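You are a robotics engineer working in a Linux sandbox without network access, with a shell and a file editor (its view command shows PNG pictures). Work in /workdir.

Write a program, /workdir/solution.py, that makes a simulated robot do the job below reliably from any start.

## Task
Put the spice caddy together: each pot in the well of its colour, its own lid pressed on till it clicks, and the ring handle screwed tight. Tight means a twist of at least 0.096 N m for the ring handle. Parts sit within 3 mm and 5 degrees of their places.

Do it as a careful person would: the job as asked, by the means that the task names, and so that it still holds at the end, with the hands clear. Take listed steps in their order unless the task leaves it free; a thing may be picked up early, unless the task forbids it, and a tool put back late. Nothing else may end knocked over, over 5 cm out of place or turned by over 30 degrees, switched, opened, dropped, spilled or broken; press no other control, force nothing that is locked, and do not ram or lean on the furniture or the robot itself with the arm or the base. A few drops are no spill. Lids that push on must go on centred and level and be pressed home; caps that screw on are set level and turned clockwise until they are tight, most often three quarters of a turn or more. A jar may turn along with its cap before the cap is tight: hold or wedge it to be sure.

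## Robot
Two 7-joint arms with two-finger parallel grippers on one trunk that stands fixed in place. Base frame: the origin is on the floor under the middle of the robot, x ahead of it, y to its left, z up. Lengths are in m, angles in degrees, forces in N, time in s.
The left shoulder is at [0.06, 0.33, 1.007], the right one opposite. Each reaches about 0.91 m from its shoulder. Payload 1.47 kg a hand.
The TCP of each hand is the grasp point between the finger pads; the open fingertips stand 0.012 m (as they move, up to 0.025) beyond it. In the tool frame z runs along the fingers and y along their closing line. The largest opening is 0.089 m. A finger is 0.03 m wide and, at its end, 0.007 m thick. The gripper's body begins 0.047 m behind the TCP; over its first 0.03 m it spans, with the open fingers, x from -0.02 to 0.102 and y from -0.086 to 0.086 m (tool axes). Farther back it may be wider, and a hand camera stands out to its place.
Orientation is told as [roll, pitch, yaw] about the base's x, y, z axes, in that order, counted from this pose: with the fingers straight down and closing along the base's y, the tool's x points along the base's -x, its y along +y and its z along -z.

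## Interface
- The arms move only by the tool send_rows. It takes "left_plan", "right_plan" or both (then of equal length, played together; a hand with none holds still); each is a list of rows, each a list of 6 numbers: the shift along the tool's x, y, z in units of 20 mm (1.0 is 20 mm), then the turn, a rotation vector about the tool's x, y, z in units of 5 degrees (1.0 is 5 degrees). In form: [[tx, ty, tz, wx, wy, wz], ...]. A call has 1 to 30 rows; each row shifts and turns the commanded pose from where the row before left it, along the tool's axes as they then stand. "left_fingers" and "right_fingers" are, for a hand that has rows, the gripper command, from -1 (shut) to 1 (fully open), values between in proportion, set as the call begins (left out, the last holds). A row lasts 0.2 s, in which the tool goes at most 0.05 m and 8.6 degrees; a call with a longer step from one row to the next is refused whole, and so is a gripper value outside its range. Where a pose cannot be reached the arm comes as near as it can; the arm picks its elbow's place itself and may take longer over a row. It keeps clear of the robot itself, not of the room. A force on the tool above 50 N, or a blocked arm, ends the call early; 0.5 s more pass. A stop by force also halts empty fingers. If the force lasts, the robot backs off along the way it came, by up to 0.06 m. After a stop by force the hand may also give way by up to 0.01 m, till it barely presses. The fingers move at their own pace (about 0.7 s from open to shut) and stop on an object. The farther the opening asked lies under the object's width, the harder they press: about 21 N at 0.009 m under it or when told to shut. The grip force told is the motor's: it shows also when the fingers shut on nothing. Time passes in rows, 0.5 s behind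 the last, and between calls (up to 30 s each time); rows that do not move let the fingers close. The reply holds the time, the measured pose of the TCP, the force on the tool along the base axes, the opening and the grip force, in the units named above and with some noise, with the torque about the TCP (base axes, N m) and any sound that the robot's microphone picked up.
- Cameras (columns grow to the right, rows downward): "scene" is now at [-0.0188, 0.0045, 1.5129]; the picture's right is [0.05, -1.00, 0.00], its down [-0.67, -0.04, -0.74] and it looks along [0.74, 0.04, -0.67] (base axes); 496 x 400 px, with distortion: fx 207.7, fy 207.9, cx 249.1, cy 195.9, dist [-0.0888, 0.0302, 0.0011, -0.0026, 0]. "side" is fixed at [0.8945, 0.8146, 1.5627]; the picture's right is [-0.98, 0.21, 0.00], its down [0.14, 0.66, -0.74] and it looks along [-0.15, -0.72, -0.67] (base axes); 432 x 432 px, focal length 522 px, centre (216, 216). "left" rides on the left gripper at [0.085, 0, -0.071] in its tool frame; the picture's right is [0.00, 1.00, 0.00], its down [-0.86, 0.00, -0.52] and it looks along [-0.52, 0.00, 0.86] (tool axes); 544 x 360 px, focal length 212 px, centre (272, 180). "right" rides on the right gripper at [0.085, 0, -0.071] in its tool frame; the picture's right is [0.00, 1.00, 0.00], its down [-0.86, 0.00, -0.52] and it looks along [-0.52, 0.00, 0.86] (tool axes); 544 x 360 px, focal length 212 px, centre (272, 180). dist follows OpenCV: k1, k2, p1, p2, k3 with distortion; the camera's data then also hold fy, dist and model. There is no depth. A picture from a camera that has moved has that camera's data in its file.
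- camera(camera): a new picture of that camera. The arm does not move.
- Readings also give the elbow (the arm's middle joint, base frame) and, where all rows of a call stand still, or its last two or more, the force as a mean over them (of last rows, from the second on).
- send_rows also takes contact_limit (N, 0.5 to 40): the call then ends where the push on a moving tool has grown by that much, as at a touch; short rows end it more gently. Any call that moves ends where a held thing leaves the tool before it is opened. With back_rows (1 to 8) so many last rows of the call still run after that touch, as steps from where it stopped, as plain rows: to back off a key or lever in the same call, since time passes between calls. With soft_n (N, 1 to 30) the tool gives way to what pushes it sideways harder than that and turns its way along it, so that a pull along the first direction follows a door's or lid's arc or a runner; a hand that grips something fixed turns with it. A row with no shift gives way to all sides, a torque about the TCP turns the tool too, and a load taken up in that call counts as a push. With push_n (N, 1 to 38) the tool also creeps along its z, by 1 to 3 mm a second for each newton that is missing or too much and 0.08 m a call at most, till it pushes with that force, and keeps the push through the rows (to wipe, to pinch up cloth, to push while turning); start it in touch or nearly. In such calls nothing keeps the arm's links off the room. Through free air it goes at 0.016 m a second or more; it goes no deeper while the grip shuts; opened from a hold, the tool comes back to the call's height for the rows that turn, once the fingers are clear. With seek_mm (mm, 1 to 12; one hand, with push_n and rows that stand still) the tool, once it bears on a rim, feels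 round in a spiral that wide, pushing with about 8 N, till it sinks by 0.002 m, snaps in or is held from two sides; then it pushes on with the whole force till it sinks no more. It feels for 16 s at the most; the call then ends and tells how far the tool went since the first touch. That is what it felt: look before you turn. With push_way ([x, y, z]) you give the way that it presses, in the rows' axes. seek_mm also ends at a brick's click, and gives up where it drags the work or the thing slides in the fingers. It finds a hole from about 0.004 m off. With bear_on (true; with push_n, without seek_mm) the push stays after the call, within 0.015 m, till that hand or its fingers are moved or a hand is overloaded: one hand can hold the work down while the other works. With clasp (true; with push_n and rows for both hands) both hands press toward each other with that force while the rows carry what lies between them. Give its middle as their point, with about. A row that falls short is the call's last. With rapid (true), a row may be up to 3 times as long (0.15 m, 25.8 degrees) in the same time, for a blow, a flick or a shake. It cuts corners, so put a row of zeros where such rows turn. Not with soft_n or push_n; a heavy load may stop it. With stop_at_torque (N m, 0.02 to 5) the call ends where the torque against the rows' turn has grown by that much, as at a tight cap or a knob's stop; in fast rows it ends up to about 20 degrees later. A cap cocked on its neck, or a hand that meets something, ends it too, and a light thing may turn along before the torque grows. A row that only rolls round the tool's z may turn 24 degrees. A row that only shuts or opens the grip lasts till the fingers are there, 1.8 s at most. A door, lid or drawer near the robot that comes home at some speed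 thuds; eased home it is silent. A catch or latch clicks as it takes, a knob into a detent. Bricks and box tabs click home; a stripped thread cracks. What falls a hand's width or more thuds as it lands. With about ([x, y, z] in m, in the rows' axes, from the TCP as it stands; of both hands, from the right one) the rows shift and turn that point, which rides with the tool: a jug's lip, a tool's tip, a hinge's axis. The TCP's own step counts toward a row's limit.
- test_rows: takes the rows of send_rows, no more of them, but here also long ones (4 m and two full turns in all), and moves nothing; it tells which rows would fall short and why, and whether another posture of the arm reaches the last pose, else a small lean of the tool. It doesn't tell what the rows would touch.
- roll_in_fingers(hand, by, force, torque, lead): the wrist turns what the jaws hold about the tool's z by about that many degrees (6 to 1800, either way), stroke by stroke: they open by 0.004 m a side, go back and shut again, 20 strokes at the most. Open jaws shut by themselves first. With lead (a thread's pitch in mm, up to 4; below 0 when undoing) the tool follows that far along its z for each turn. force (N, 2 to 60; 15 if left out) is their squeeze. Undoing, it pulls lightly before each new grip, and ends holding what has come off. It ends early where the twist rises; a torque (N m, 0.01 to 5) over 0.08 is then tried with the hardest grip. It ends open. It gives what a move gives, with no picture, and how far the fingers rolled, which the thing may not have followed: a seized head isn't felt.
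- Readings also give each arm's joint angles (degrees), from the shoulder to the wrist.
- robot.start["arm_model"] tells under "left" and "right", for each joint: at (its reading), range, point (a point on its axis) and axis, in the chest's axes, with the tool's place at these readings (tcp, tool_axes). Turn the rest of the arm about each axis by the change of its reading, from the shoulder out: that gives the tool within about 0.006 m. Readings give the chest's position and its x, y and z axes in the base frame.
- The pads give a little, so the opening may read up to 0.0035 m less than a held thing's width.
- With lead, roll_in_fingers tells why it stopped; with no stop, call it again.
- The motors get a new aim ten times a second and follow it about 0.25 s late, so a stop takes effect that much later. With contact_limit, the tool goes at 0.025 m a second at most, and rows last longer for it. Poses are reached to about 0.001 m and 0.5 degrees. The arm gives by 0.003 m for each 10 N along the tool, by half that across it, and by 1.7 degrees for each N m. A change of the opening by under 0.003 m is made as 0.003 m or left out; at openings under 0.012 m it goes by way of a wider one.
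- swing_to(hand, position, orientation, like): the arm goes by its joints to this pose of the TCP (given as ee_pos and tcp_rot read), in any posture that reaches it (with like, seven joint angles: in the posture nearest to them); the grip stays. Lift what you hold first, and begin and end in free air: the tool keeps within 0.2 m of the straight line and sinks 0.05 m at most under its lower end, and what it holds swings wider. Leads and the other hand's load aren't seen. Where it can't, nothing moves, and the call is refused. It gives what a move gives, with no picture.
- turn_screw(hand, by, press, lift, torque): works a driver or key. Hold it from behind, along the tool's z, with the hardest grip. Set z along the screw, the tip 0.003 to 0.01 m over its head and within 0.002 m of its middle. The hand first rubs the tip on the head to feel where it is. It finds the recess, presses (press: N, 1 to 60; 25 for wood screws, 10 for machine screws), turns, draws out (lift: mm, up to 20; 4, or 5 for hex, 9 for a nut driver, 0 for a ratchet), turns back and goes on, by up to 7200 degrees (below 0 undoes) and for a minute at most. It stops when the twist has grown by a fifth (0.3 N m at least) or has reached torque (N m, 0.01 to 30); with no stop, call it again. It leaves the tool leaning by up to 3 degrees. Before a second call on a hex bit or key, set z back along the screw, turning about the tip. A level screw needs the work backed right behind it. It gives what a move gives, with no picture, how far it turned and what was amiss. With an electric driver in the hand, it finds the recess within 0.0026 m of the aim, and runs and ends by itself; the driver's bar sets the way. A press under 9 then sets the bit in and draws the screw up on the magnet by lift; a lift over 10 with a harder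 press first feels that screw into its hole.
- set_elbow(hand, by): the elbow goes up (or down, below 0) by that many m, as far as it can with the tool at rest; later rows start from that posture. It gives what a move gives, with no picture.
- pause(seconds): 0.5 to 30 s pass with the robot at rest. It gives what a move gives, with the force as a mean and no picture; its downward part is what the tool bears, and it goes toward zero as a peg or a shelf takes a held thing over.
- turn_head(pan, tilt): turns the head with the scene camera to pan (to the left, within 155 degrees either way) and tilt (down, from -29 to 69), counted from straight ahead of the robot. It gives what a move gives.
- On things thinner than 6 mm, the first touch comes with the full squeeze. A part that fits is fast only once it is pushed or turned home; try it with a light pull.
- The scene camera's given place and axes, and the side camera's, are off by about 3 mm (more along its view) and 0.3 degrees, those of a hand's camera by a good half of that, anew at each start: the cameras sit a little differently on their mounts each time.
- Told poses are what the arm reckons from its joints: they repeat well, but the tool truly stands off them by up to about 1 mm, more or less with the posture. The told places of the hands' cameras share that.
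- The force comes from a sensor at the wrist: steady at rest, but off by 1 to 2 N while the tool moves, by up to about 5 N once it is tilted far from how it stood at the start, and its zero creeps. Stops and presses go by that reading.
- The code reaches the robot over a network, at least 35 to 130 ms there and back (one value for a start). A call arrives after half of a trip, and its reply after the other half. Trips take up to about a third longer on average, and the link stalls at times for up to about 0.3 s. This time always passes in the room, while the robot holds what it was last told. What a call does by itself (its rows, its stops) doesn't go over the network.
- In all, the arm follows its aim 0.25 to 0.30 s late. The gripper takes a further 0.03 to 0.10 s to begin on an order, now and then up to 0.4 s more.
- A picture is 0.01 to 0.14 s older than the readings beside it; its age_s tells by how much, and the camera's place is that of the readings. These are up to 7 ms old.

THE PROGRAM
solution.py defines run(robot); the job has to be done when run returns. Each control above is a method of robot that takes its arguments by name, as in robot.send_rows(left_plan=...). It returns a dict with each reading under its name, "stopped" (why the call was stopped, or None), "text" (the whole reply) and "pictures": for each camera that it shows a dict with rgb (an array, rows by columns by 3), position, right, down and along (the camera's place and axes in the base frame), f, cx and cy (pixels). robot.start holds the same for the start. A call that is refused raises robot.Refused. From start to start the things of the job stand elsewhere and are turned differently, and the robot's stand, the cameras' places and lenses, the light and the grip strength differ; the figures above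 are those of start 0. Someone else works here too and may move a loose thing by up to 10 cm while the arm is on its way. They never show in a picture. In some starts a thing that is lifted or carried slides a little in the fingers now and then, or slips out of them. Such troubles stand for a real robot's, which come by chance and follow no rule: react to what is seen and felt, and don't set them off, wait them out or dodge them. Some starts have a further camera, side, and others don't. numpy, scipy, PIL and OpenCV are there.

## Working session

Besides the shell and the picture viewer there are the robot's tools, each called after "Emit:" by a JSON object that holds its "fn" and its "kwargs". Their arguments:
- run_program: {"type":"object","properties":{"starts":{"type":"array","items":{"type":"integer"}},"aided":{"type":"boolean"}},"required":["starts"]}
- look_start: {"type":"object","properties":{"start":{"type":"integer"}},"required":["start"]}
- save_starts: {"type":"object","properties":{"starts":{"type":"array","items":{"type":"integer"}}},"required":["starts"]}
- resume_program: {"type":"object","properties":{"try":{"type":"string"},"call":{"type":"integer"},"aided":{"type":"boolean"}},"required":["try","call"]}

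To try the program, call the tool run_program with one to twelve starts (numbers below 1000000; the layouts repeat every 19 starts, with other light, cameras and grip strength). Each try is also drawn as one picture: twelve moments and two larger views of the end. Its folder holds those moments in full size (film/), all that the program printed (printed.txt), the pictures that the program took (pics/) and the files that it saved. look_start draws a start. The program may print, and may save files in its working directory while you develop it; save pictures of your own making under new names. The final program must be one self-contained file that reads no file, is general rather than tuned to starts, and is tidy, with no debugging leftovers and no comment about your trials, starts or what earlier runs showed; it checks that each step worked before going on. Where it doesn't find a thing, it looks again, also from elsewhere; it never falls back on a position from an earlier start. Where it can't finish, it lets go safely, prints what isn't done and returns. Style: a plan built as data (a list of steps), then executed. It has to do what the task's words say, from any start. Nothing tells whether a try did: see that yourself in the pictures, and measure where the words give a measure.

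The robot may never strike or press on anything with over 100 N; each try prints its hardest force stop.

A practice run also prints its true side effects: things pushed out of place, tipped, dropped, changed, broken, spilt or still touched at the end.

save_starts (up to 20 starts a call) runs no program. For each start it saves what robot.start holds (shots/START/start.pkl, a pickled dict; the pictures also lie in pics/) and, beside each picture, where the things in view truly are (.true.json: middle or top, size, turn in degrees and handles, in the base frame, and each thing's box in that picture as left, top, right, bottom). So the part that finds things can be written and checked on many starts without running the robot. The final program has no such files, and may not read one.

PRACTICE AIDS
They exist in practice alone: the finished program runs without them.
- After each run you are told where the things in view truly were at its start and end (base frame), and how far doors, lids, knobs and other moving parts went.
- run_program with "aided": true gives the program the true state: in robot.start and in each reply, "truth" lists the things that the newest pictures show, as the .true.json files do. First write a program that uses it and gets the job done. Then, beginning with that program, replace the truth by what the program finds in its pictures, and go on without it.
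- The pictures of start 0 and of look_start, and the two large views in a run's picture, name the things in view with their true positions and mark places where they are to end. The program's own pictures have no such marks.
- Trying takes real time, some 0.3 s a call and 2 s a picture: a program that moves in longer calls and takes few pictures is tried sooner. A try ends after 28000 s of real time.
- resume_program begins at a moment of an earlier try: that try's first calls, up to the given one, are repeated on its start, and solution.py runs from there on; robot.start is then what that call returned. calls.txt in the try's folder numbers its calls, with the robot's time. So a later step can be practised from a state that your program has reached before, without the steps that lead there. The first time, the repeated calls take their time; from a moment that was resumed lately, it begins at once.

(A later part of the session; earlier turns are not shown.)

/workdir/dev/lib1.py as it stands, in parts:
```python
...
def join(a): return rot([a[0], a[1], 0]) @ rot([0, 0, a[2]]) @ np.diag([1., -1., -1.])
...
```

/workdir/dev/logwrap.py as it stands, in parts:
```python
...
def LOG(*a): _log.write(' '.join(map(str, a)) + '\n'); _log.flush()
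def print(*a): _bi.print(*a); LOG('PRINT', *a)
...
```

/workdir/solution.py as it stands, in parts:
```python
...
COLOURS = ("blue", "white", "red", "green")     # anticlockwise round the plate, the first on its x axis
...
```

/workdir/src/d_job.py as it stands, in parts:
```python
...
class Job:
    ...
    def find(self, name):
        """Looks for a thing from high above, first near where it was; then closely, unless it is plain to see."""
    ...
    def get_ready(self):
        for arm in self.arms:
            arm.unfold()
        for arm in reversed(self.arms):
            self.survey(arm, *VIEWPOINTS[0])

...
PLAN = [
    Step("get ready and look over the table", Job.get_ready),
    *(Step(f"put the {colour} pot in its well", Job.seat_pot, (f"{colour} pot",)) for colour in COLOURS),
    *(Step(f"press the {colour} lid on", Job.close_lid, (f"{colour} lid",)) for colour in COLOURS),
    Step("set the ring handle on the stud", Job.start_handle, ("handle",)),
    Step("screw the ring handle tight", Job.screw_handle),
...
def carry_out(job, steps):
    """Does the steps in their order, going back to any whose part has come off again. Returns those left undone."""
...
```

```bash
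cd /workdir && cat src/b_xsearch.py; cat dev/logwrap.py dev/dropper.py dev/probe.py dev/sum dev/summ.py
```

```text
# ---------------------------------------------------------------- searching for a part that has fallen

def attitudes(kind):
    """The ways in which a part may lie or lean, close enough to home in from."""
    if kind == "handle":
        leaning = product(range(0, 360, 10), (-50, -35, -20, -7, 5, 20), (0, 60, 120))
        return ([lying(UP, yaw, slope).R @ turn(UP, roll) for yaw, slope, roll in leaning]
                + [turn(UP, yaw) for yaw in range(0, 180, 20)])
    return [lying(UP, yaw, tilt - 90).R for tilt in range(0, 181, 15)
            for yaw in np.linspace(0, 360, 1 + int(24 * np.sin(np.radians(tilt))), endpoint=False)]


def visible_edges(view, thing, others):
    points, along = edges_of(thing, view.eye)
    seen = view.shows(points, thing, others)
    return points[seen], along[seen]


def softened(edges, pixels):
    parts = edges.view(np.float32).reshape(*edges.shape, 2)
    return cv2.GaussianBlur(parts, (0, 0), pixels * ZOOM).view(np.complex64)[..., 0]


def strange_edges(view, known):
    """The edges in a picture that the known things do not account for."""
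    expected = np.zeros_like(view.edges)
    for thing in known:
        points, along = visible_edges(view, thing, known)
        along = along / np.linalg.norm(along, axis=1, keepdims=True)
        for slide in np.linspace(-0.003, 0.003, 13):
            expected[view.pixels(points + slide * along)] = view.normals(points, along)
    agreement = view.edges * softened(expected, 0.8)
    return view.edges * (agreement.real <= np.maximum(0.6 * abs(agreement), 0.04 * abs(view.edges)))


def likely_places(views, edges, known, near):
    """Where the middle of a part might be: clear of known things, with strange edges round it in all pictures."""
    places = at_height(near, TABLE + 0.04) + lattice((0.2, 0.004), (0.2, 0.004), (0.032, 0.004))
    for view, strange in zip(views, edges):
        busy = cv2.GaussianBlur(abs(strange), (0, 0), 10 * ZOOM) > 0.05
        places = places[view.read(busy | ~view.free, places) & ~view.bare(places)]
    for thing in known:
        places = places[~within(thing.pose.inverse().place(places), thing.kind, 0.003)]
    return places


def home_in(views, edges, thing, known, steps):
    """Shifts and turns a thing freely to where the pictures bear it out best. Returns it and the match."""
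    for step in steps:
        angle = np.degrees(step / 0.025)
        shifts, middle = lattice(*[(2 * step, step)] * 3), thing.middle
        spin = 2 * angle if thing.kind == "handle" else 0
        turns = [thing.pose.R @ turn(by, 1) @ thing.pose.R.T for by in lattice((angle, angle), (angle, angle), (spin, 2 * angle))]
        lines = [visible_edges(view, thing, known) for view in views]
        scores = sum(np.array([view.match(middle + (points - middle) @ R.T, along @ R.T, shifts, image) for R in turns])
                     * len(points) for view, image, (points, along) in zip(views, edges, lines))
        scores /= sum(len(points) for points, _ in lines) + 40
        best = np.unravel_index(scores.argmax(), scores.shape)
        thing = thing.around(middle + shifts[best[1]], turns[best[0]] @ thing.pose.R)
    return thing, scores.max()


def could_rest(thing, known, play):
    """Whether a thing is borne by the table or by known things without reaching into them, within some play."""
    sunk = thing.at(thing.pose.raised(-0.007 - play))
    near = [other for other in known if apart(other.middle, thing.middle) < 0.15]
    return (thing.surface()[:, 2].min() > TABLE - play and not any(overlap(thing, other, play) for other in near)
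            and (sunk.surface()[:, 2].min() < TABLE or any(overlap(sunk, other, 0.0) for other in near)))


def guesses_at(places, views, edges, thing):
    """For each attitude and each patch of the places, the thing where it matches best; the best of them first."""
    patches, guesses = np.unique(places // 0.07, axis=0, return_inverse=True)[1].ravel(), []
    for patch, R in product(np.unique(patches), attitudes(thing.kind)):
        middles = places[patches == patch]
        probe = thing.around(middles.mean(axis=0), R)
        scores = sum(view.sweep(*visible_edges(view, probe, []), probe.middle, middles, image)
                     for view, image in zip(views, edges))
        guesses.append((thing.around(middles[scores.argmax()], R), scores.max()))
    return best_first(guesses)


def search(views, thing, known, near):
    """Looks for a part in whatever attitude, in pictures from several sides. Returns a list of (thing, match)."""
    def plausible(guess, play):
        colours = [colour_of(view, guess, known) for view in views if thing.colour]
        return colours.count(thing.colour) * 2 >= len(colours) - colours.count("") and could_rest(guess, known, play)

    edges = [strange_edges(view, known) for view in views]
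    rough, soft = ([softened(image, pixels) for image in edges] for pixels in (2.0, 1.0))
    leads = []
    for guess, _ in guesses_at(likely_places(views, edges, known, near), views, rough, thing)[:500]:
        rivals = sum(np.linalg.norm(lead.middle - guess.middle) < 0.012 for lead in leads)
        if len(leads) < 48 and rivals < 8 and plausible(guess, 0.011):
            leads.append(guess)
    fits = best_first(home_in(views, soft, lead, known, (0.002, 0.002)) for lead in leads)
    leads = [fitted for fitted, _ in fits if plausible(fitted, 0.007)][:10]
    fits = [home_in(views, edges, lead, known, (0.001, 0.001, 0.001, 0.0005)) for lead in leads]
    return [(fitted, match) for fitted, match in fits if match > 0.2 and plausible(fitted, 0.006)]



# ------------- development logging
import pickle as _pk, sys as _sys, time as _time, traceback as _tb, builtins as _bi
_log = open('log.txt', 'w')
def LOG(*a): _log.write(' '.join(map(str, a)) + '\n'); _log.flush()
def print(*a): _bi.print(*a); LOG('PRINT', *a)
np.set_printoptions(suppress=True, linewidth=200, precision=4)
def _who():
    f = _sys._getframe(2); out = []
    while f:
        if f.f_code.co_name not in ('call', 'send', 'move', 'run', '_run', 'carry_out', '<module>', 'look', 'pass_over', 'bring', '_dropping_move', '_logged_pick', '_logged_search') and f.f_globals is globals(): out.append(f.f_code.co_name)
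        f = f.f_back
    return '<'.join(out[:3])
class _Spy:
    def __init__(s, r): s.r = r; s.start = r.start; s.Refused = r.Refused; s.n = 0; s.job = None; s.t = _time.process_time()
    def __getattr__(s, name):
        def f(**kw):
            cpu = _time.process_time() - s.t
            rep = getattr(s.r, name)(**kw); s.n += 1; who = _who()
            if name == 'camera':
                p = rep['pictures'][kw['camera']]; p['truth'] = _S['truth'] = rep.get('truth') or []
                arm = [a for a in s.job.arms if a.side == kw['camera']][0]
                d = {k: v for k, v in p.items() if k != 'rgb'}; d['png'] = cv2.imencode('.png', np.asarray(p['rgb']))[1]
                T = lambda t: t and (t.kind, t.colour, t.pose.p, t.pose.R)
                d.update(who=who, cam=kw['camera'], opening=arm.opening, tool=tuple(arm.pose), load=T(arm.load), things=[T(t) for t in s.job.things.values()], mounted=set(s.job.mounted), shift=arm.camera_shift)
                _pk.dump(d, open(f'v{s.n:03d}.pkl', 'wb')); LOG(s.n, 'camera', kw['camera'], who, f'cpu={cpu:.1f}' if cpu > .5 else '')
            else:
                h = kw.get('hand') or ('left' if 'left_plan' in kw else 'right')
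                extra = [l[:170] for l in rep['text'].split('\n') if not l.startswith(('left_', 'right_', 'chest', 'head', 'clock')) and 'joints allow' not in l]
                opt = {k.replace(h + '_', ''): round(v, 2) for k, v in kw.items() if isinstance(v, (int, float))}
                LOG(s.n, who, h[0], f"t={rep['clock']}", (np.array(rep[h + '_ee_pos']) * 1e3).round(1).tolist(), rep[h + '_tcp_rot'], 'F', rep[h + '_wrist_force'], 'Mz', rep[h + '_moment'][2], 'o', rep[h + '_opening'], 'J', np.round(rep[h + '_joint angles']).astype(int).tolist(), opt or '', extra or '', f'cpu={cpu:.1f}' if cpu > .5 else '')
            s.t = _time.process_time()
            return rep
        return f
_Job_init = Job.__init__
def _init(self, robot): _Job_init(self, robot); robot.job = self
Job.__init__ = _init
def _announced(step):
    def action(*a): LOG('=====', step.what); return step.action(*a)
    return step._replace(action=action)
PLAN = [_announced(step) for step in PLAN]
_run = run
def run(robot):
    try: _run(_Spy(robot))
    except Exception: LOG(_tb.format_exc()); raise
def _from_truth(t):
    n = t['name']; c = np.array(t['centre'], float); w = n.split()
    if n == 'caddy plate': return Thing('plate', '', upright(at_height(c, TABLE), t['yaw'] + 45))
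    if n == 'ring handle':
        if t['tilt'] < 20: return Thing('handle', '', upright(c - UP * .052, t['yaw']))
        P = lying(c, t['yaw'] - 90, t['tilt'] - 90); return Thing('handle', '', P.shifted(-P.R[:, 2] * .052))
    if n.endswith('spice pot'): return Thing('pot', w[0], upright(c - UP * .02))
    if n.endswith('pot lid'): return Thing('lid', w[0], upright(c - UP * .019))
_S = {'score': 0, 'truth': []}
_fit = fit
def fit(*a, **k):
    r = _fit(*a, **k); _S['score'] = r[1]; return r
def _err(t):
    if t is None: return 'NONE'
    for x in _S['truth']:
        T = _from_truth(x)
        if T and T.name == t.name:
            a = wrap(2 * (bearing(t.pose.R[:, 0]) - bearing(T.pose.R[:, 0]))) / 2
            return f"err {((t.middle - T.middle) * 1e3).round(1).tolist()}" + (f' yaw {a:.1f}' if t.kind in ('plate', 'handle') else '') + f" tilt {x.get('tilt')}"
    return f"at {(t.middle * 1e3).round(1).tolist()}"
def _spy(name, arg, post=lambda a, r: r):
    g = globals()[name]
    def f(*a, **k):
        r = g(*a, **k)
        if 'find_' not in _sys._getframe(1).f_code.co_name: LOG('   V', name, a[arg].name, 'stands' if a[arg].stands else '', f"m={_S['score']:.2f}", _err(post(a, r)))
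        return r
    globals()[name] = f
_spy('refine', 1); _spy('refit_plate', 1); _spy('in_hand', 1, lambda a, r: r.at(a[0].tool @ r.pose))
_find_things = find_things
def find_things(*a):
    r = _find_things(*a); LOG('   V found', {n: (t.middle[:2] * 1e3).round().astype(int).tolist() for n, t in r.items()}); return r
_search_for = Job.search_for
def _logged_search(self, name):
    t = _search_for(self, name); w = name.split()
    T = [x for x in _S['truth'] if w[0] in x['name'] and w[-1] in x['name'] and ('lid' in x['name']) == (w[-1] == 'lid')]
    LOG('   V SEARCH', name, f'tilt {np.degrees(np.arccos(t.pose.R[2,2].clip(-1,1))):.0f}', (t.middle * 1e3).round(), 'rests' if t.rests else '', [(x['tilt'], ((t.middle - x['centre']) * 1e3).round(1).tolist()) for x in T]); return t
Job.search_for = _logged_search
_search = search
def search(*a):
    r = _search(*a); LOG('   V finds', [(round(float(m), 2), (t.middle * 1e3).round().astype(int).tolist()) for t, m in best_first(r)[:2]]); return r
_pick = Job.pick
def _att(P): return f"tilt {np.degrees(np.arctan2(P.R[2,0],-P.R[2,2])):.0f} roll {np.degrees(np.arcsin(P.R[2,1])):.0f} head {bearing(P.R[:,0]):.0f}"
def _logged_pick(self, t, m):
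    LOG('   PICK', t.name, m.arm.side, f'cost {m.cost:.1f} w={m.grip.width}', _att(t.pose @ m.grip.pose), '->', _att(m.goal @ m.grip.pose), f'lean {np.degrees(np.arccos(m.goal.R[2,2].clip(-1,1))):.0f} at', m.goal.p.round(3)); return _pick(self, t, m)
Job.pick = _logged_pick
_rake = Job.rake_out
def _logged_rake(self, t): LOG('   PICK RAKE lean', t.name); return _rake(self, t)
Job.rake_out = _logged_rake

# ------------- development: lets go of a part on the way, or tips it over
_rng = np.random.default_rng()
class _Drop:
    plan = {'pot': (.2, .2), 'lid': (.25, .2), 'handle': (.5, .3)}   # chance of a drop near the seat, of tipping over
    rows = None; given = None; done = set(); tip = False
_move = Arm.move
def _let_fall(self, p):
    LOG('DROP', self.load.name, (p - self.robot.job.things['plate'].pose.p).round(3)); _Drop.done.add(self.load.name); _Drop.rows = None; _Drop.tip = False
    self.fingers(self.opening + .014); self.rest(); self.rise(.06); self.fingers(0)
    raise Setback('dropped on purpose')
def _dropping_move(self, stops, step=0.045, still=0, **options):
    job = self.robot.job
    if self.holds and _Drop.given is not self.taken_from:
        t = _Drop.given = self.taken_from; u = _rng.random(); a, b = _Drop.plan[t.kind]
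        ok = t.stands and t.rests and t.name not in _Drop.done
        _Drop.rows = _rng.uniform(0, .13) if ok and u < a else None
        _Drop.tip = ok and a <= u < a + b
    if self.holds and _Drop.tip:
        _Drop.tip = False
        _move(self, [self.aim.raised(.01 if self.load.kind == 'handle' and _rng.random() < .5 else .035)])
        if self.aim.p[2] - (self.taken_from.pose @ self.load.pose.inverse()).p[2] > .02:
            with suppress(OutOfReach):
                side = self.aim.turned(turn(UP, _rng.choice([-1, 1]) * _rng.uniform(30, 80)), self.held.middle)
                _move(self, [side, side.turned(turn(side.R[:, 1], {'pot': -70, 'lid': -72, 'handle': -30}[self.load.kind]), self.held.middle)])
        _let_fall(self, self.held.pose.p)
    if self.holds and _Drop.rows is not None:
        poses = [self.aim]
        for stop in stops: poses += self.between(poses[-1], stop, .005)
        seat = seat_of(job.things['plate'], self.load.kind, self.load.colour)
        for a, b in zip(poses, poses[1:]):
            p = (b @ self.load.pose).p
            if apart(p, seat) + max(0, p[2] - seat[2] - .012) * .5 < _Drop.rows and p[2] > TABLE + .02:
                _move(self, [s for s in stops[:1] if apart(s.p, self.aim.p) < .003 and s.p[2] <= b.p[2] + .001] + [b], step)
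                _let_fall(self, p)
    return _move(self, stops, step, still, **options)
Arm.move = _dropping_move

def _run(robot):
    job = Job(robot)
    for arm in job.arms: arm.unfold()
    arm = job.arms[0]
    def go(p, h, t, **k):
        try: arm.glide([Pose(np.array(p), tool_axes(h, t))], **k)
        except Setback as s: LOG('SETBACK', s)
        LOG('   slack', round(arm.slack(Pose(np.array(p), tool_axes(h, t))), 3), 'head', h, 'tilt', t)
    for x, y, h in ((.533, .107, -30), (.533, .107, -15), (.533, .107, -45), (.56, .29, 0), (.535, .35, 0), (.535, .35, 15)):
        go((x, y, .90), h, 31); go((x, y, .86), h, 31); go((x, y, .83), h, 31, step=.01)
        for s in (.25, .5, 1): go((x + (.7 - x) * s, y + (.06 - y) * s, .86), h + (-30 - h) * s, 31, step=.03)
        go((.47, .44, 1.07), 0, 31); arm.unfold()
for r in "$@"; do echo "## $r"; grep -n 'PICK.*lean\|PRINT\|DROP\|SEARCH\|finds\|Traceback\|Error\|left the tool' runs/$r/log.txt | grep -v 'tilt 31 roll -\?0 head -\?[0-9]* -> tilt 31 roll -\?0 .* lean 0 at .* 0.7[58][48]' | cut -c1-200; done
import pickle, json, glob, numpy as np
for s in range(19):
    d=pickle.load(open(f'shots/{s}/start.pkl','rb'))
    th={}
    for f in glob.glob(f'shots/{s}/pics/*.true.json'):
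        for t in json.load(open(f))['things']: th[t['name']]=t
    print('==',s,list(d['pictures']),d['left_ee_pos'],d['left_tcp_rot'],d['right_ee_pos'],d['right_tcp_rot'],d['head pan, tilt'],d['chest position'])
    for n,t in sorted(th.items()): print('   ',n,t['centre'],t['size'],t['yaw'],t['tilt'],t['foot_top_z'], {k:v for k,v in t.items() if k not in('name','centre','size','yaw','tilt','foot_top_z','box')} or '')
```

```bash
cd /workdir && sed -n 150,200p runs/019_start13/calls.txt | cut -c1-140; grep -n '^17[0-9] ' runs/019_start13/log.txt | cut -c1-200; ls runs/019_start13 runs/019_start13/film
```

```text
150 254.1 s send_rows
151 254.2 s camera
152 256.8 s send_rows
153 256.9 s camera
154 261.1 s send_rows
155 263.9 s send_rows
156 264.0 s camera
157 268.1 s send_rows
158 273.2 s send_rows
159 273.3 s camera
160 275.0 s send_rows
161 277.7 s send_rows
162 277.8 s camera
163 279.2 s send_rows
164 280.6 s send_rows
165 284.1 s send_rows
166 284.2 s camera
167 285.5 s send_rows
168 286.6 s send_rows
169 287.9 s send_rows
170 288.7 s send_rows
171 290.0 s send_rows
172 291.2 s send_rows
173 292.5 s send_rows
174 295.3 s send_rows
175 295.4 s camera
176 297.6 s send_rows
177 297.7 s camera
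178 300.3 s send_rows
179 300.4 s camera
180 304.3 s send_rows
181 307.2 s send_rows
182 307.3 s camera
183 313.1 s send_rows
184 313.2 s camera
185 315.0 s send_rows
186 317.9 s send_rows
187 318.0 s camera
188 319.4 s send_rows
189 320.9 s send_rows
190 324.6 s send_rows
191 326.4 s send_rows
192 327.7 s send_rows
193 329.3 s send_rows
194 336.3 s send_rows
195 337.3 s send_rows
196 341.6 s send_rows
197 341.7 s camera
198 342.9 s send_rows
199 344.0 s send_rows
200 346.6 s send_rows
233:170 _dropping_move<glide<travel l t=288.7 [598.2, 41.1, 887.1] [-0.3, 31.2, 149.7] F [0.0, 0.3, 0.2] Mz -0.03 o 0.026   
234:171 fingers<_dropping_move<glide l t=290.0 [598.4, 40.9, 887.3] [-0.3, 31.2, 149.7] F [0.1, 0.4, -0.2] Mz -0.04 o 0.0 {'fingers': -1.0}  
236:172 rest<free_hand<recover l t=291.2 [598.4, 40.9, 887.3] [-0.3, 31.2, 149.7] F [0.1, 0.3, -0.3] Mz -0.02 o 0.0   
237:173 _dropping_move<glide<free_hand l t=292.5 [599.2, 40.8, 967.9] [-0.3, 31.3, 149.7] F [-0.1, 0.3, -0.1] Mz -0.02 o 0.0   
238:174 _dropping_move<glide<travel l t=295.3 [443.1, 37.5, 907.3] [-0.2, 27.9, 179.9] F [0.2, 0.4, -0.2] Mz -0.03 o 0.0888 {'fingers': 1.0}  
239:175 camera left look_from 
240:176 _dropping_move<glide<travel l t=297.6 [542.4, 167.4, 907.5] [-0.2, 27.8, 179.8] F [0.0, 0.3, -0.3] Mz -0.01 o 0.0888 {'fingers': 1.0}  
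241:177 camera left look_from 
242:178 _dropping_move<glide<travel l t=300.3 [542.3, -92.3, 907.5] [0.1, 28.1, -179.8] F [0.0, 0.7, -0.5] Mz -0.05 o 0.0888 {'fingers': 1.0}  
243:179 camera left look_from 
runs/019_start13:
calls.txt
film
film.png
log.txt
pics
printed.txt
solution.py
v006.pkl
v009.pkl
v011.pkl
v014.pkl
v017.pkl
v021.pkl
v030.pkl
v033.pkl
v035.pkl
v038.pkl
v042.pkl
v050.pkl
v052.pkl
v054.pkl
v057.pkl
v061.pkl
v074.pkl
v076.pkl
v078.pkl
v081.pkl
v085.pkl
v093.pkl
v097.pkl
v099.pkl
v102.pkl
v106.pkl
v115.pkl
v117.pkl
v120.pkl
v124.pkl
v132.pkl
v135.pkl
v138.pkl
v149.pkl
v151.pkl
v153.pkl
v156.pkl
v159.pkl
v162.pkl
v166.pkl
v175.pkl
v177.pkl
v179.pkl
v182.pkl
v184.pkl
v187.pkl
v197.pkl
v201.pkl
v209.pkl
v212.pkl
v216.pkl
v224.pkl
v226.pkl
v228.pkl

runs/019_start13/film:
00_0s.png
01_24s.png
02_46s.png
03_68s.png
04_95s.png
05_112s.png
06_141s.png
07_170s.png
08_212s.png
09_268s.png
10_318s.png
11_389s.png
```

```bash
cd /workdir && grep -n '^2[12][0-9] \|DROP\|=====' runs/019_start16/log.txt | cut -c1-200 | tail -50
```

```text
12:===== put the blue pot in its well
38:===== put the white pot in its well
67:===== put the red pot in its well
95:===== put the green pot in its well
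122:===== press the blue lid on
138:DROP blue lid [-0.031 -0.145  0.047]
153:===== press the white lid on
168:DROP white lid [-0.067 -0.05   0.059]
183:===== press the red lid on
199:DROP red lid [-0.018 -0.091  0.056]
215:===== press the green lid on
229:DROP green lid [-0.08  -0.077  0.06 ]
245:===== set the ring handle on the stud
278:210 _dropping_move<glide<travel l t=365.1 [619.5, -150.0, 906.0] [0.1, 20.2, -179.8] F [0.1, 0.3, -0.2] Mz -0.04 o 0.0888 {'fingers': 1.0}  
279:211 camera left sight<pick<take 
281:212 _dropping_move<glide<pick l t=366.5 [618.9, -152.0, 895.6] [-0.1, 19.6, 178.9] F [-0.1, 0.4, 0.1] Mz -0.04 o 0.0355 {'fingers': -0.19}  
282:213 _dropping_move<lower<pick l t=369.3 [618.8, -151.9, 850.4] [-0.3, 20.1, 178.9] F [0.1, 0.5, 0.0] Mz -0.05 o 0.0355 {'contact_limit': 8}  
283:214 camera left sight<pick<take 
285:215 fingers<pick<take l t=370.9 [618.9, -151.9, 850.6] [-0.3, 20.1, 178.9] F [0.3, 0.3, 0.3] Mz -0.05 o 0.0065 {'fingers': -1.0}  
286:216 _dropping_move<glide<pick l t=372.4 [618.6, -152.2, 880.6] [-0.3, 20.1, 178.9] F [0.2, 0.5, -1.2] Mz -0.04 o 0.0065   
287:217 _dropping_move<glide<travel l t=375.2 [608.7, 50.1, 939.3] [-0.3, 19.9, -158.4] F [0.4, 0.2, -1.1] Mz -0.02 o 0.0065   
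288:218 camera left sight_seat<insert<start_handle 
291:219 _dropping_move<glide<travel l t=377.1 [684.3, 80.1, 905.5] [-0.5, 20.1, -158.8] F [0.3, 0.4, -1.9] Mz -0.03 o 0.0065   
292:DROP handle [-0.013 -0.005  0.055]
293:220 fingers<_dropping_move<glide l t=378.2 [684.4, 80.2, 905.8] [-0.5, 20.1, -158.8] F [0.3, 0.0, -0.3] Mz -0.02 o 0.0161 {'fingers': -0.63}  
294:221 rest<_dropping_move<glide l t=379.5 [684.3, 80.3, 905.6] [-0.5, 20.1, -158.8] F [0.1, -0.1, -0.3] Mz -0.02 o 0.0161   
295:222 _dropping_move<glide<travel l t=380.5 [683.8, 79.7, 936.0] [-0.5, 20.1, -158.8] F [0.6, 0.1, -0.2] Mz -0.02 o 0.0161   
296:223 fingers<_dropping_move<glide l t=381.6 [683.7, 79.8, 935.9] [-0.5, 20.1, -158.8] F [0.4, 0.3, -0.5] Mz -0.03 o 0.0 {'fingers': -1.0}  
298:224 rest<free_hand<recover l t=382.9 [683.7, 79.8, 935.9] [-0.5, 20.1, -158.8] F [0.5, 0.3, -0.4] Mz -0.03 o 0.0   
299:225 _dropping_move<glide<travel l t=385.6 [526.8, 81.8, 907.6] [0.0, 28.0, 179.9] F [0.3, 0.4, 0.1] Mz -0.07 o 0.0888 {'fingers': 1.0}  
300:226 camera left look_from 
301:227 _dropping_move<glide<travel l t=387.9 [626.9, 211.6, 908.3] [0.0, 27.9, 179.9] F [0.5, 0.4, -0.1] Mz -0.06 o 0.0888 {'fingers': 1.0}  
302:228 camera left look_from 
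303:229 _dropping_move<glide<travel l t=390.6 [627.4, -48.3, 908.5] [0.0, 28.0, 180.0] F [0.1, 0.6, -0.1] Mz -0.08 o 0.0888 {'fingers': 1.0}  
```

```bash
cd /workdir && cat > dev/res.py <<'EOF'

def _run(robot):
    job = Job(robot)
    p = robot.start['left_ee_pos']
    job.mounted |= {f'{c} pot' for c in COLOURS}
    if abs(p[0] - .599) < .01: job.mounted |= {'blue lid', 'white lid'}; strays = ['green lid', 'red lid']; order = ['green lid', 'red lid', 'handle']
    else: strays = ['handle', 'white lid', 'red lid']; order = ['blue lid', 'white lid', 'red lid', 'green lid', 'handle']
    job.get_ready()
    for name in strays:
        try: job.find(name)
        except Setback as s: LOG('SETBACK', s)
    steps = [s for s in PLAN[1:] if not (s.parts and job.mounted.issuperset(s.parts))]
    left = carry_out(job, steps[:-1]) + carry_out(job, steps[-1:])
    print("Not done: " + "; ".join(step.what for step in left) if left else "The spice caddy is together.")
EOF
sh dev/mk logwrap res && echo ok
```

```text
ok
```

Emit:
{"fn": "resume_program", "kwargs": {"try": "019_start13", "call": 173, "aided": true}}

```text
start 13: the program ran to its end; ended at 1515 s after 421 calls; force stops 0; side effects: none; picture: runs/024_start13/film.png
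truly, at the start (base frame, m): caddy plate middle [0.666, 0.055, 0.758], turned -99.0 degrees; red spice pot middle [0.584, 0.289, 0.77], turned -57.0 degrees; green spice pot middle [0.807, 0.224, 0.77], turned -50.0 degrees; blue spice pot middle [0.603, 0.196, 0.77], turned -98.0 degrees; white spice pot middle [0.701, 0.231, 0.77], turned -79.0 degrees; ring handle middle [0.781, -0.137, 0.757], turned 139.0 degrees; red pot lid middle [0.583, -0.144, 0.769], turned 5.0 degrees; green pot lid middle [0.544, -0.256, 0.769], turned -13.0 degrees; blue pot lid middle [0.68, -0.124, 0.769], turned 138.0 degrees; white pot lid middle [0.661, -0.241, 0.769], turned -41.0 degrees
truly, at the end (base frame, m): caddy plate middle [0.666, 0.055, 0.758], turned -99.0 degrees; red spice pot middle [0.637, 0.096, 0.774], turned -72.0 degrees; green spice pot middle [0.626, 0.025, 0.774], turned -80.0 degrees; blue spice pot middle [0.696, 0.014, 0.774], turned -144.0 degrees; white spice pot middle [0.707, 0.085, 0.774], turned -139.0 degrees; ring handle middle [0.781, -0.137, 0.757], turned 139.0 degrees; red pot lid middle [0.563, -0.03, 0.765], turned -136.0 degrees; green pot lid middle [0.722, -0.088, 0.769], turned 105.0 degrees; blue pot lid middle [0.696, 0.014, 0.807], turned 152.0 degrees; white pot lid middle [0.707, 0.085, 0.807], turned -27.0 degrees; water jug middle [0.65, 0.7, 0.855], turned -160.0 degrees; plain brass plate middle [0.75, -0.41, 0.76], turned 0.0 degrees
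press the red lid on: the red lid is not where it was
press the red lid on: there is no way to take the red lid to its place
press the red lid on: the red lid is not where it was
press the red lid on: the left arm refused: row 2 steps farther than a row can; nothing moved
press the red lid on: the red lid is not where it was
press the red lid on: the red lid is not where it was
press the red lid on: the red lid is not where it was
Not done: press the red lid on; press the green lid on; set the ring handle on the stud; screw the ring handle tight
```

```bash
cd /workdir && grep -n 'PICK\|PRINT\|SEARCH\|finds\|V refine\|=====\|V found' runs/024_start13/log.txt | cut -c1-220 | head -120
```

```text
7:   V found {'plate': [665, 53], 'handle': [779, -138]}
11:   V found {'plate': [665, 56], 'handle': [779, -135]}
14:   V found {'plate': [665, 56], 'handle': [779, -135]}
18:   V found {'plate': [666, 53], 'handle': [780, -138]}
22:   V found {'plate': [666, 57], 'handle': [778, -135]}
26:   V found {'plate': [666, 52], 'handle': [780, -139]}
30:   V found {'plate': [666, 56], 'handle': [779, -136]}
34:   V found {'plate': [667, 53], 'handle': [780, -138]}
42:   V finds [(0.47, [554, -8, 764]), (0.47, [554, -8, 764])]
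43:   V SEARCH green lid tilt 125 [554.  -8. 764.] rests [(132, [-27.3, -69.0, -1.9])]
46:   V found {'plate': [666, 56], 'handle': [779, -135]}
50:   V found {'plate': [666, 53], 'handle': [779, -138]}
54:   V found {'plate': [666, 57], 'handle': [778, -135]}
58:   V found {'plate': [666, 52], 'handle': [779, -138]}
62:   V found {'plate': [666, 56], 'handle': [779, -137]}
66:   V found {'plate': [667, 53], 'handle': [780, -138]}
76:   V finds [(0.38, [580, 62, 765]), (0.37, [580, 62, 765])]
77:   V SEARCH red lid tilt 133 [580.  62. 765.]  [(125, [25.5, 70.9, -0.5])]
78:===== press the red lid on
82:   V found {'plate': [666, 53], 'handle': [780, -138]}
86:   V found {'plate': [665, 57], 'handle': [779, -135]}
89:   V found {'plate': [666, 56], 'handle': [779, -135]}
92:   V found {'plate': [666, 56], 'handle': [779, -137]}
96:   V found {'plate': [666, 51], 'handle': [780, -139]}
99:   V found {'plate': [666, 53], 'handle': [780, -138]}
107:   V finds [(0.35, [580, 62, 765]), (0.35, [580, 62, 765])]
108:   V SEARCH red lid tilt 133 [580.  62. 765.]  [(125, [25.5, 71.4, 0.0])]
109:   PICK RAKE lean red lid
119:   V found {'plate': [666, 53], 'handle': [780, -138]}
123:   V found {'plate': [666, 56], 'handle': [779, -135]}
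126:   V found {'plate': [666, 56], 'handle': [779, -135]}
129:   V found {'plate': [666, 56], 'handle': [779, -137]}
133:   V found {'plate': [666, 51], 'handle': [780, -139]}
136:   V found {'plate': [666, 53], 'handle': [780, -138]}
144:   V finds [(0.31, [552, 78, 760]), (0.3, [552, 78, 764])]
145:   V SEARCH red lid tilt 125 [553.  77. 764.] rests [(125, [-0.7, 85.5, -0.9])]
146:   PICK red lid left cost 15.0 w=0.052 tilt 28 roll 0 head -55 -> tilt 28 roll 0 head -90 lean 125 at [ 0.7   -0.059  0.775]
149:   V refine red lid  m=0.49 err [-1.7, 87.1, -0.9] tilt 125
153:   V refine red lid  m=0.41 err [-2.0, 87.1, -0.9] tilt 125
154:PRINT press the red lid on: the red lid is not where it was
156:===== press the red lid on
162:   V found {'plate': [666, 53], 'handle': [780, -138]}
166:   V found {'plate': [665, 57], 'handle': [779, -135]}
169:   V found {'plate': [666, 56], 'handle': [779, -135]}
172:   V found {'plate': [666, 56], 'handle': [779, -137]}
176:   V found {'plate': [666, 52], 'handle': [779, -138]}
179:   V found {'plate': [667, 53], 'handle': [780, -138]}
187:   V finds [(0.36, [551, 78, 762]), (0.33, [552, 79, 761])]
188:   V SEARCH red lid tilt 125 [552.  77. 764.] rests [(125, [-2.0, 86.2, -0.9])]
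189:   PICK red lid right cost 15.1 w=0.052 tilt 7 roll 12 head 115 -> tilt 6 roll -0 head 15 lean 125 at [ 0.74  -0.096  0.775]
193:   V refine red lid  m=0.59 err [-0.2, 86.4, -0.9] tilt 125
197:   V refine red lid  m=0.61 err [-1.0, 86.1, -0.9] tilt 125
204:   PICK red lid right cost 6.1 w=0.052 tilt 57 roll -0 head 15 -> tilt -34 roll 0 head -105 lean 34 at [ 0.722 -0.085  0.762]
207:   V refine red lid  m=0.62 err [171.2, -91.9, -0.9] tilt 125
211:   V refine red lid  m=0.50 err [171.0, -91.6, -0.9] tilt 125
220:   V found {'plate': [666, 53], 'handle': [780, -138], 'green lid': [722, -87]}
224:   V found {'plate': [665, 57], 'green lid': [721, -86], 'handle': [779, -136]}
228:   V found {'plate': [667, 53], 'handle': [780, -139], 'green lid': [721, -90]}
231:   V found {'plate': [665, 51], 'handle': [779, -139], 'green lid': [722, -90]}
235:   V found {'plate': [666, 57], 'green lid': [721, -86], 'handle': [779, -136]}
238:   V found {'plate': [666, 56], 'handle': [779, -135], 'green lid': [722, -86]}
246:   V finds [(0.52, [554, -9, 764]), (0.52, [554, -9, 764])]
247:   V SEARCH red lid tilt 125 [554.  -9. 764.] rests [(125, [-0.2, -0.5, -0.9])]
248:   PICK RAKE lean red lid
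256:   V found {'plate': [665, 56], 'green lid': [721, -86], 'handle': [778, -136]}
260:   V found {'plate': [666, 53], 'handle': [780, -138], 'green lid': [723, -88]}
263:   V found {'plate': [666, 51], 'handle': [780, -139], 'green lid': [722, -90]}
267:   V found {'plate': [666, 57], 'handle': [778, -135], 'green lid': [721, -86]}
271:   V found {'plate': [667, 53], 'handle': [780, -138], 'green lid': [721, -90]}
277:   V found {'plate': [666, 57], 'green lid': [722, -86], 'handle': [779, -136]}
287:   V finds [(0.49, [560, -11, 763]), (0.48, [560, -11, 764])]
288:   V SEARCH red lid tilt 125 [560. -12. 764.] rests [(125, [-1.2, -0.5, -0.9])]
289:   PICK RAKE lean red lid
298:   V found {'plate': [665, 56], 'green lid': [721, -86], 'handle': [778, -135]}
302:   V found {'plate': [666, 53], 'handle': [780, -138], 'green lid': [722, -87]}
305:   V found {'plate': [666, 51], 'handle': [780, -139], 'green lid': [721, -90]}
311:   V found {'plate': [666, 56], 'handle': [779, -135], 'green lid': [721, -86]}
315:   V found {'plate': [667, 54], 'handle': [780, -138], 'green lid': [722, -89]}
319:   V found {'plate': [666, 56], 'green lid': [721, -87], 'handle': [778, -138]}
329:   V finds [(0.49, [561, -12, 764]), (0.48, [561, -12, 764])]
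330:   V SEARCH red lid tilt 125 [561. -12. 764.] rests [(124, [-1.2, -0.7, -0.9])]
331:   PICK RAKE lean red lid
339:   V found {'plate': [665, 56], 'green lid': [721, -86], 'handle': [779, -135]}
343:   V found {'plate': [666, 53], 'handle': [780, -138], 'green lid': [724, -87]}
346:   V found {'plate': [666, 52], 'handle': [780, -139], 'green lid': [722, -90]}
350:   V found {'plate': [666, 56], 'handle': [779, -135], 'green lid': [722, -86]}
354:   V found {'plate': [666, 53], 'handle': [781, -138], 'green lid': [722, -88]}
358:   V found {'plate': [666, 56], 'green lid': [722, -86], 'handle': [779, -137]}
368:   V finds [(0.5, [565, -18, 764]), (0.5, [565, -18, 764])]
369:   V SEARCH red lid tilt 125 [565. -18. 764.] rests [(125, [-1.2, -0.6, -0.9])]
370:PRINT press the red lid on: there is no way to take the red lid to its place
372:===== press the red lid on
376:   V found {'plate': [665, 56], 'green lid': [722, -86], 'handle': [779, -135]}
380:   V found {'plate': [666, 53], 'handle': [780, -138], 'green lid': [723, -88]}
383:   V found {'plate': [666, 52], 'handle': [780, -138], 'green lid': [721, -90]}
387:   V found {'plate': [666, 57], 'handle': [779, -135], 'green lid': [721, -86]}
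391:   V found {'plate': [667, 53], 'handle': [780, -139], 'green lid': [720, -89]}
395:   V found {'plate': [666, 56], 'green lid': [722, -86], 'handle': [779, -136]}
405:   V finds [(0.49, [565, -18, 764]), (0.49, [565, -18, 763])]
406:   V SEARCH red lid tilt 125 [565. -18. 764.] rests [(125, [-1.1, -0.5, -0.9])]
407:   PICK RAKE lean red lid
416:   V found {'plate': [665, 57], 'green lid': [721, -86], 'handle': [779, -135]}
420:   V found {'plate': [666, 53], 'handle': [780, -138], 'green lid': [723, -88]}
423:   V found {'plate': [666, 52], 'handle': [779, -139], 'green lid': [721, -90]}
427:   V found {'plate': [666, 57], 'handle': [779, -135], 'green lid': [721, -86]}
431:   V found {'plate': [667, 53], 'handle': [780, -138], 'green lid': [722, -89]}
437:   V found {'plate': [666, 56], 'green lid': [722, -86], 'handle': [779, -136]}
447:   V finds [(0.49, [562, -31, 763]), (0.49, [562, -31, 763])]
448:   V SEARCH red lid tilt 125 [561. -31. 764.] rests [(125, [-0.5, -0.6, -0.9])]
449:   PICK RAKE lean red lid
460:   V found {'plate': [666, 56], 'green lid': [721, -86], 'handle': [779, -135]}
464:   V found {'plate': [666, 53], 'handle': [780, -138], 'green lid': [724, -87], 'red lid': [566, -36]}
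465:   PICK red lid right cost 0.1 w=0.016 tilt 31 roll 0 head 30 -> tilt 31 roll 0 head 30 lean 0 at [0.636 0.093 0.788]
468:   V refine red lid stands m=0.27 NONE
469:PRINT press the red lid on: the red lid is not where it was
471:===== press the red lid on
475:   V found {'plate': [665, 56], 'green lid': [722, -86], 'handle': [779, -135]}
479:   V found {'plate': [666, 53], 'handle': [780, -138], 'green lid': [723, -87], 'red lid': [566, -36]}
488:   V finds [(0.52, [562, -31, 764]), (0.52, [562, -31, 763])]
489:   V SEARCH red lid tilt 125 [562. -30. 764.] rests [(124, [-1.0, -0.2, -0.9])]
```

View /workdir/runs/024_start13/film.png

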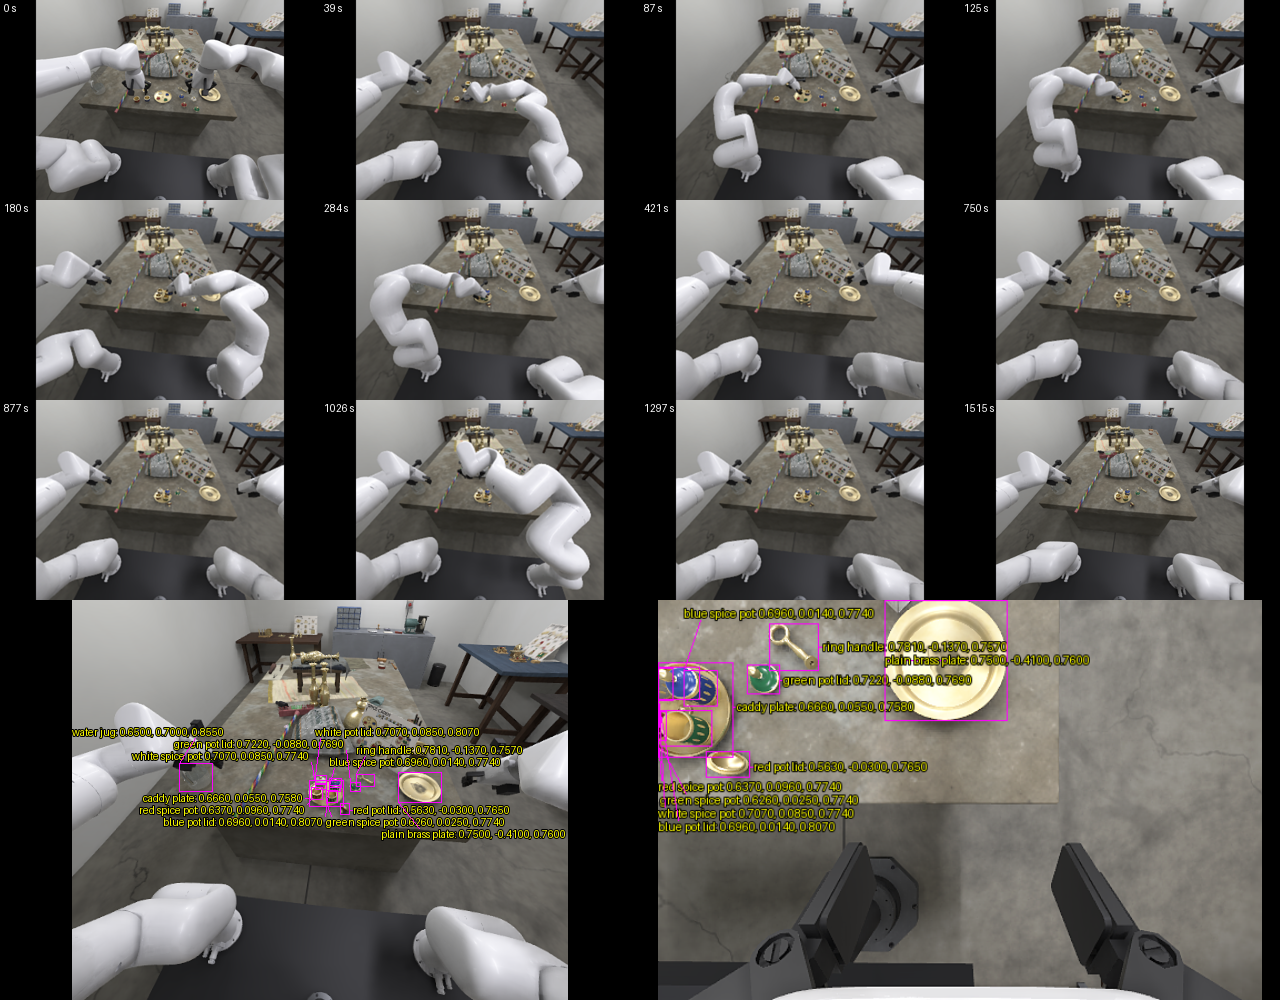

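```bash
cd /workdir && cat dev/plan.py; sed -n 238,256p runs/024_start13/log.txt | cut -c1-250; grep -n 'refused' -B12 runs/024_start13/log.txt | cut -c1-250
```

```text
# offline test of the rescue planner on the recorded drop cases and on synthetic attitudes
exec(open('dev/evs.py').read().split("_lp=")[0].replace('dev/xsearch_dbg.py','src/b_xsearch.py')); exec(open('src/c_arm.py').read()); exec(open('src/d_job.py').read())
class R_: start=pickle.load(open('shots/0/start.pkl','rb'))
def job_for(run,D):
    job=Job(R_); job.things={TH(x).name:TH(x) for x in D[0]['things']}; job.mounted=set(D[0]['mounted'])
    for f in files(run)[:2]:
        d=load(f); v=mk(d,d['shift']); job.room.note(v,list(truths(d).values()))
    return job
def att(P): 
    return f"tilt {np.degrees(np.arctan2(P.R[2,0],-P.R[2,2])):.0f} roll {np.degrees(np.arcsin(P.R[2,1])):.0f} head {bearing(P.R[:,0]):.0f}"
def chain(job,thing):
    for k in range(5):
        t0=time.time(); job.things[thing.name]=thing; m=job.move_to_seat(thing)
        if m: print('     seat',m.arm.side,f'{m.cost:.1f}'); return k
        m=job.move_to_stopover(thing)
        if not m: print('     NO WAY',f't={time.time()-t0:.0f}'); return None
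        print('     stop',m.arm.side,f'{m.cost:.1f} w={m.grip.width}',att(thing.pose@m.grip.pose),'->',att(m.goal@m.grip.pose),f'lean {np.degrees(np.arccos(m.goal.R[2,2].clip(-1,1))):.0f} at',m.goal.p[:2].round(2),f't={time.time()-t0:.0f}',flush=True)
        thing=thing.at(m.goal).settled()
if __name__=='__main__':
  rng=np.random.default_rng(int(sys.argv[2]) if len(sys.argv)>2 else 0)
  for i,(tag,D,me,known,t,near) in enumerate(cases()):
    if not eval(sys.argv[1]): continue
    job=job_for(D[0]['path'].split('/')[1],D)
    if len(sys.argv)>2:
        job.things.pop(me.name); S=job.room.spots(job.bulks(),me.middle+rng.normal(0,.1,3)); yaw=rng.uniform(0,360)
        thing=me.around(S[rng.integers(len(S))][0]+rng.normal(0,.015,3),lying(UP,yaw,0).R).settled(); print(i,tag,me.name,'side',thing.middle.round(2),round(yaw))
    else:
        p=f'dev/cache_{i}.pkl'
        if not os.path.exists(p): pickle.dump([(tuple(g.pose),m) for g,m in best_first(search([mk(d,d['shift']) for d in D],me,known,near))[:1]],open(p,'wb'))
        F=pickle.load(open(p,'rb'))
        if not F: print(i,'not found'); continue
        thing=me.at(Pose(*F[0][0])); job.things[me.name]=thing
        if thing.rests_within(.005,12) and job.lies_free(thing): thing=thing.settled()
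        print(i,tag,me.name,t['tilt'],f'm={F[0][1]:.2f} err {np.linalg.norm(thing.middle-t["centre"])*1e3:.0f} z={thing.middle[2]:.3f}','rests' if thing.rests else '')
    chain(job,thing)
   V found {'plate': [666, 56], 'handle': [779, -135], 'green lid': [722, -86]}
178 glide<park<travel l t=829.1 [470.4, 440.3, 1070.1] [-0.2, 31.0, 179.8] F [0.1, 0.4, -0.6] Mz -0.04 o 0.0888 J [-18, -32, 0, 141, 14, 42, -26]   cpu=2.0
179 glide<travel<look_from r t=832.4 [562.9, -75.2, 907.8] [0.0, 28.2, 179.8] F [-0.5, 0.3, 0.4] Mz -0.02 o 0.0884 J [0, 11, 30, 124, -42, 28, 63] {'fingers': 1.0}  
180 camera right look_from<search_for<find 
181 glide<travel<look_from r t=834.8 [663.1, 55.0, 907.1] [0.0, 28.2, 179.8] F [-0.6, 0.6, 0.4] Mz -0.03 o 0.0884 J [17, 40, 26, 82, -47, 46, 64] {'fingers': 1.0}  
182 camera right look_from<search_for<find 
183 glide<travel<look_from r t=837.5 [664.2, -204.6, 907.9] [0.1, 27.9, -179.6] F [-0.5, 0.5, 0.3] Mz -0.03 o 0.0884 J [-16, 20, 30, 115, -36, 24, 39] {'fingers': 1.0}  
184 camera right look_from<search_for<find 
   V finds [(0.52, [554, -9, 764]), (0.52, [554, -9, 764])]
   V SEARCH red lid tilt 125 [554.  -9. 764.] rests [(125, [-0.2, -0.5, -0.9])]
   PICK RAKE lean red lid
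185 glide<travel<rake_out r t=867.3 [549.1, -11.3, 836.8] [0.2, -0.1, -149.9] F [-0.3, 0.5, 0.3] Mz 0.0 o 0.0 J [-1, 37, 42, 97, -29, 57, 21] {'fingers': -1.0}  cpu=26.6
186 lower<rake_out<_logged_rake r t=869.7 [549.5, -10.7, 818.0] [0.3, -0.1, -150.0] F [-0.2, 0.6, 1.1] Mz 0.0 o 0.0 J [0, 39, 40, 98, -30, 55, 22] {'contact_limit': 3} ["stopped in row 8 (right hand): the force on the tool changed by as much as was a
187 rake_out<_logged_rake<take r t=872.5 [507.0, -35.9, 814.1] [0.2, -0.1, -150.0] F [-0.4, 0.5, 0.3] Mz 0.0 o 0.0 J [-5, 31, 42, 111, -28, 48, 22] {'push_n': 3}  
188 glide<rise<rake_out r t=873.8 [506.2, -36.7, 894.2] [-0.2, 0.0, -150.0] F [-0.4, 0.5, 0.4] Mz 0.0 o 0.0 J [-9, 23, 47, 108, -20, 58, 17]   
189 glide<park<travel r t=877.1 [469.7, -440.7, 1069.1] [0.0, 30.8, 180.0] F [-0.6, 0.4, 0.5] Mz -0.04 o 0.0 J [-28, -32, 8, 140, 21, 44, -32]   
190 glide<travel<look_from l t=879.9 [568.3, 120.2, 1047.3] [-0.1, 27.8, 179.8] F [0.2, 0.6, -0.5] Mz -0.05 o 0.0888 J [-20, -6, 45, 118, -11, 41, 32] {'fingers': 1.0}  
191 camera left look_from<survey<find 
   V found {'plate': [665, 56], 'green lid': [721, -86], 'handle': [778, -136]}
489-   V SEARCH red lid tilt 125 [562. -30. 764.] rests [(124, [-1.0, -0.2, -0.9])]
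490-   PICK red lid left cost 11.4 w=0.052 tilt 57 roll -0 head -46 -> tilt -34 roll 0 head -150 lean 34 at [ 0.641 -0.08   0.762]
491-370 glide<park<travel r t=1419.6 [470.1, -440.4, 1069.9] [-0.1, 30.9, -179.9] F [-0.3, -0.3, 1.0] Mz 0.02 o 0.0888 J [-8, -33, -9, 141, 6, 42, -20]   cpu=24.2
492-371 glide<travel<pick l t=1423.3 [560.5, -29.0, 834.4] [0.0, 56.9, 134.4] F [-0.4, 0.2, -0.5] Mz 0.0 o 0.0888 J [55, 26, -20, 118, 148, 24, -148] {'fingers': 1.0}  
493-372 camera left sight<pick<take 
494-   V refine red lid  m=0.55 err [-1.0, 1.2, -0.9] tilt 124
495-373 glide<pick<take l t=1424.7 [560.9, -27.0, 823.9] [0.1, 56.9, 134.5] F [-0.6, 0.4, -0.5] Mz 0.01 o 0.068 J [55, 28, -20, 118, 149, 26, -149] {'fingers': 0.53}  
496-374 lower<pick<take l t=1427.4 [561.3, -27.0, 779.2] [0.1, 56.9, 134.5] F [-0.2, 0.2, -0.5] Mz -0.02 o 0.068 J [55, 34, -21, 117, 153, 31, -151] {'contact_limit': 8}  
497-375 camera left sight<pick<take 
498-   V refine red lid  m=0.47 err [-0.9, 0.8, -0.9] tilt 124
499-376 fingers<pick<take l t=1429.3 [561.3, -27.0, 779.5] [0.1, 56.9, 134.5] F [-0.4, 0.3, -0.6] Mz -0.01 o 0.0516 J [55, 34, -21, 117, 153, 31, -151] {'fingers': -1.0}  
500-377 glide<pick<take l t=1430.7 [561.2, -27.3, 809.7] [0.1, 56.9, 134.5] F [-0.4, 0.1, -1.5] Mz 0.01 o 0.0516 J [55, 30, -21, 118, 151, 27, -149]   
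501:PRINT press the red lid on: the left arm refused: row 2 steps farther than a row can; nothing moved
```

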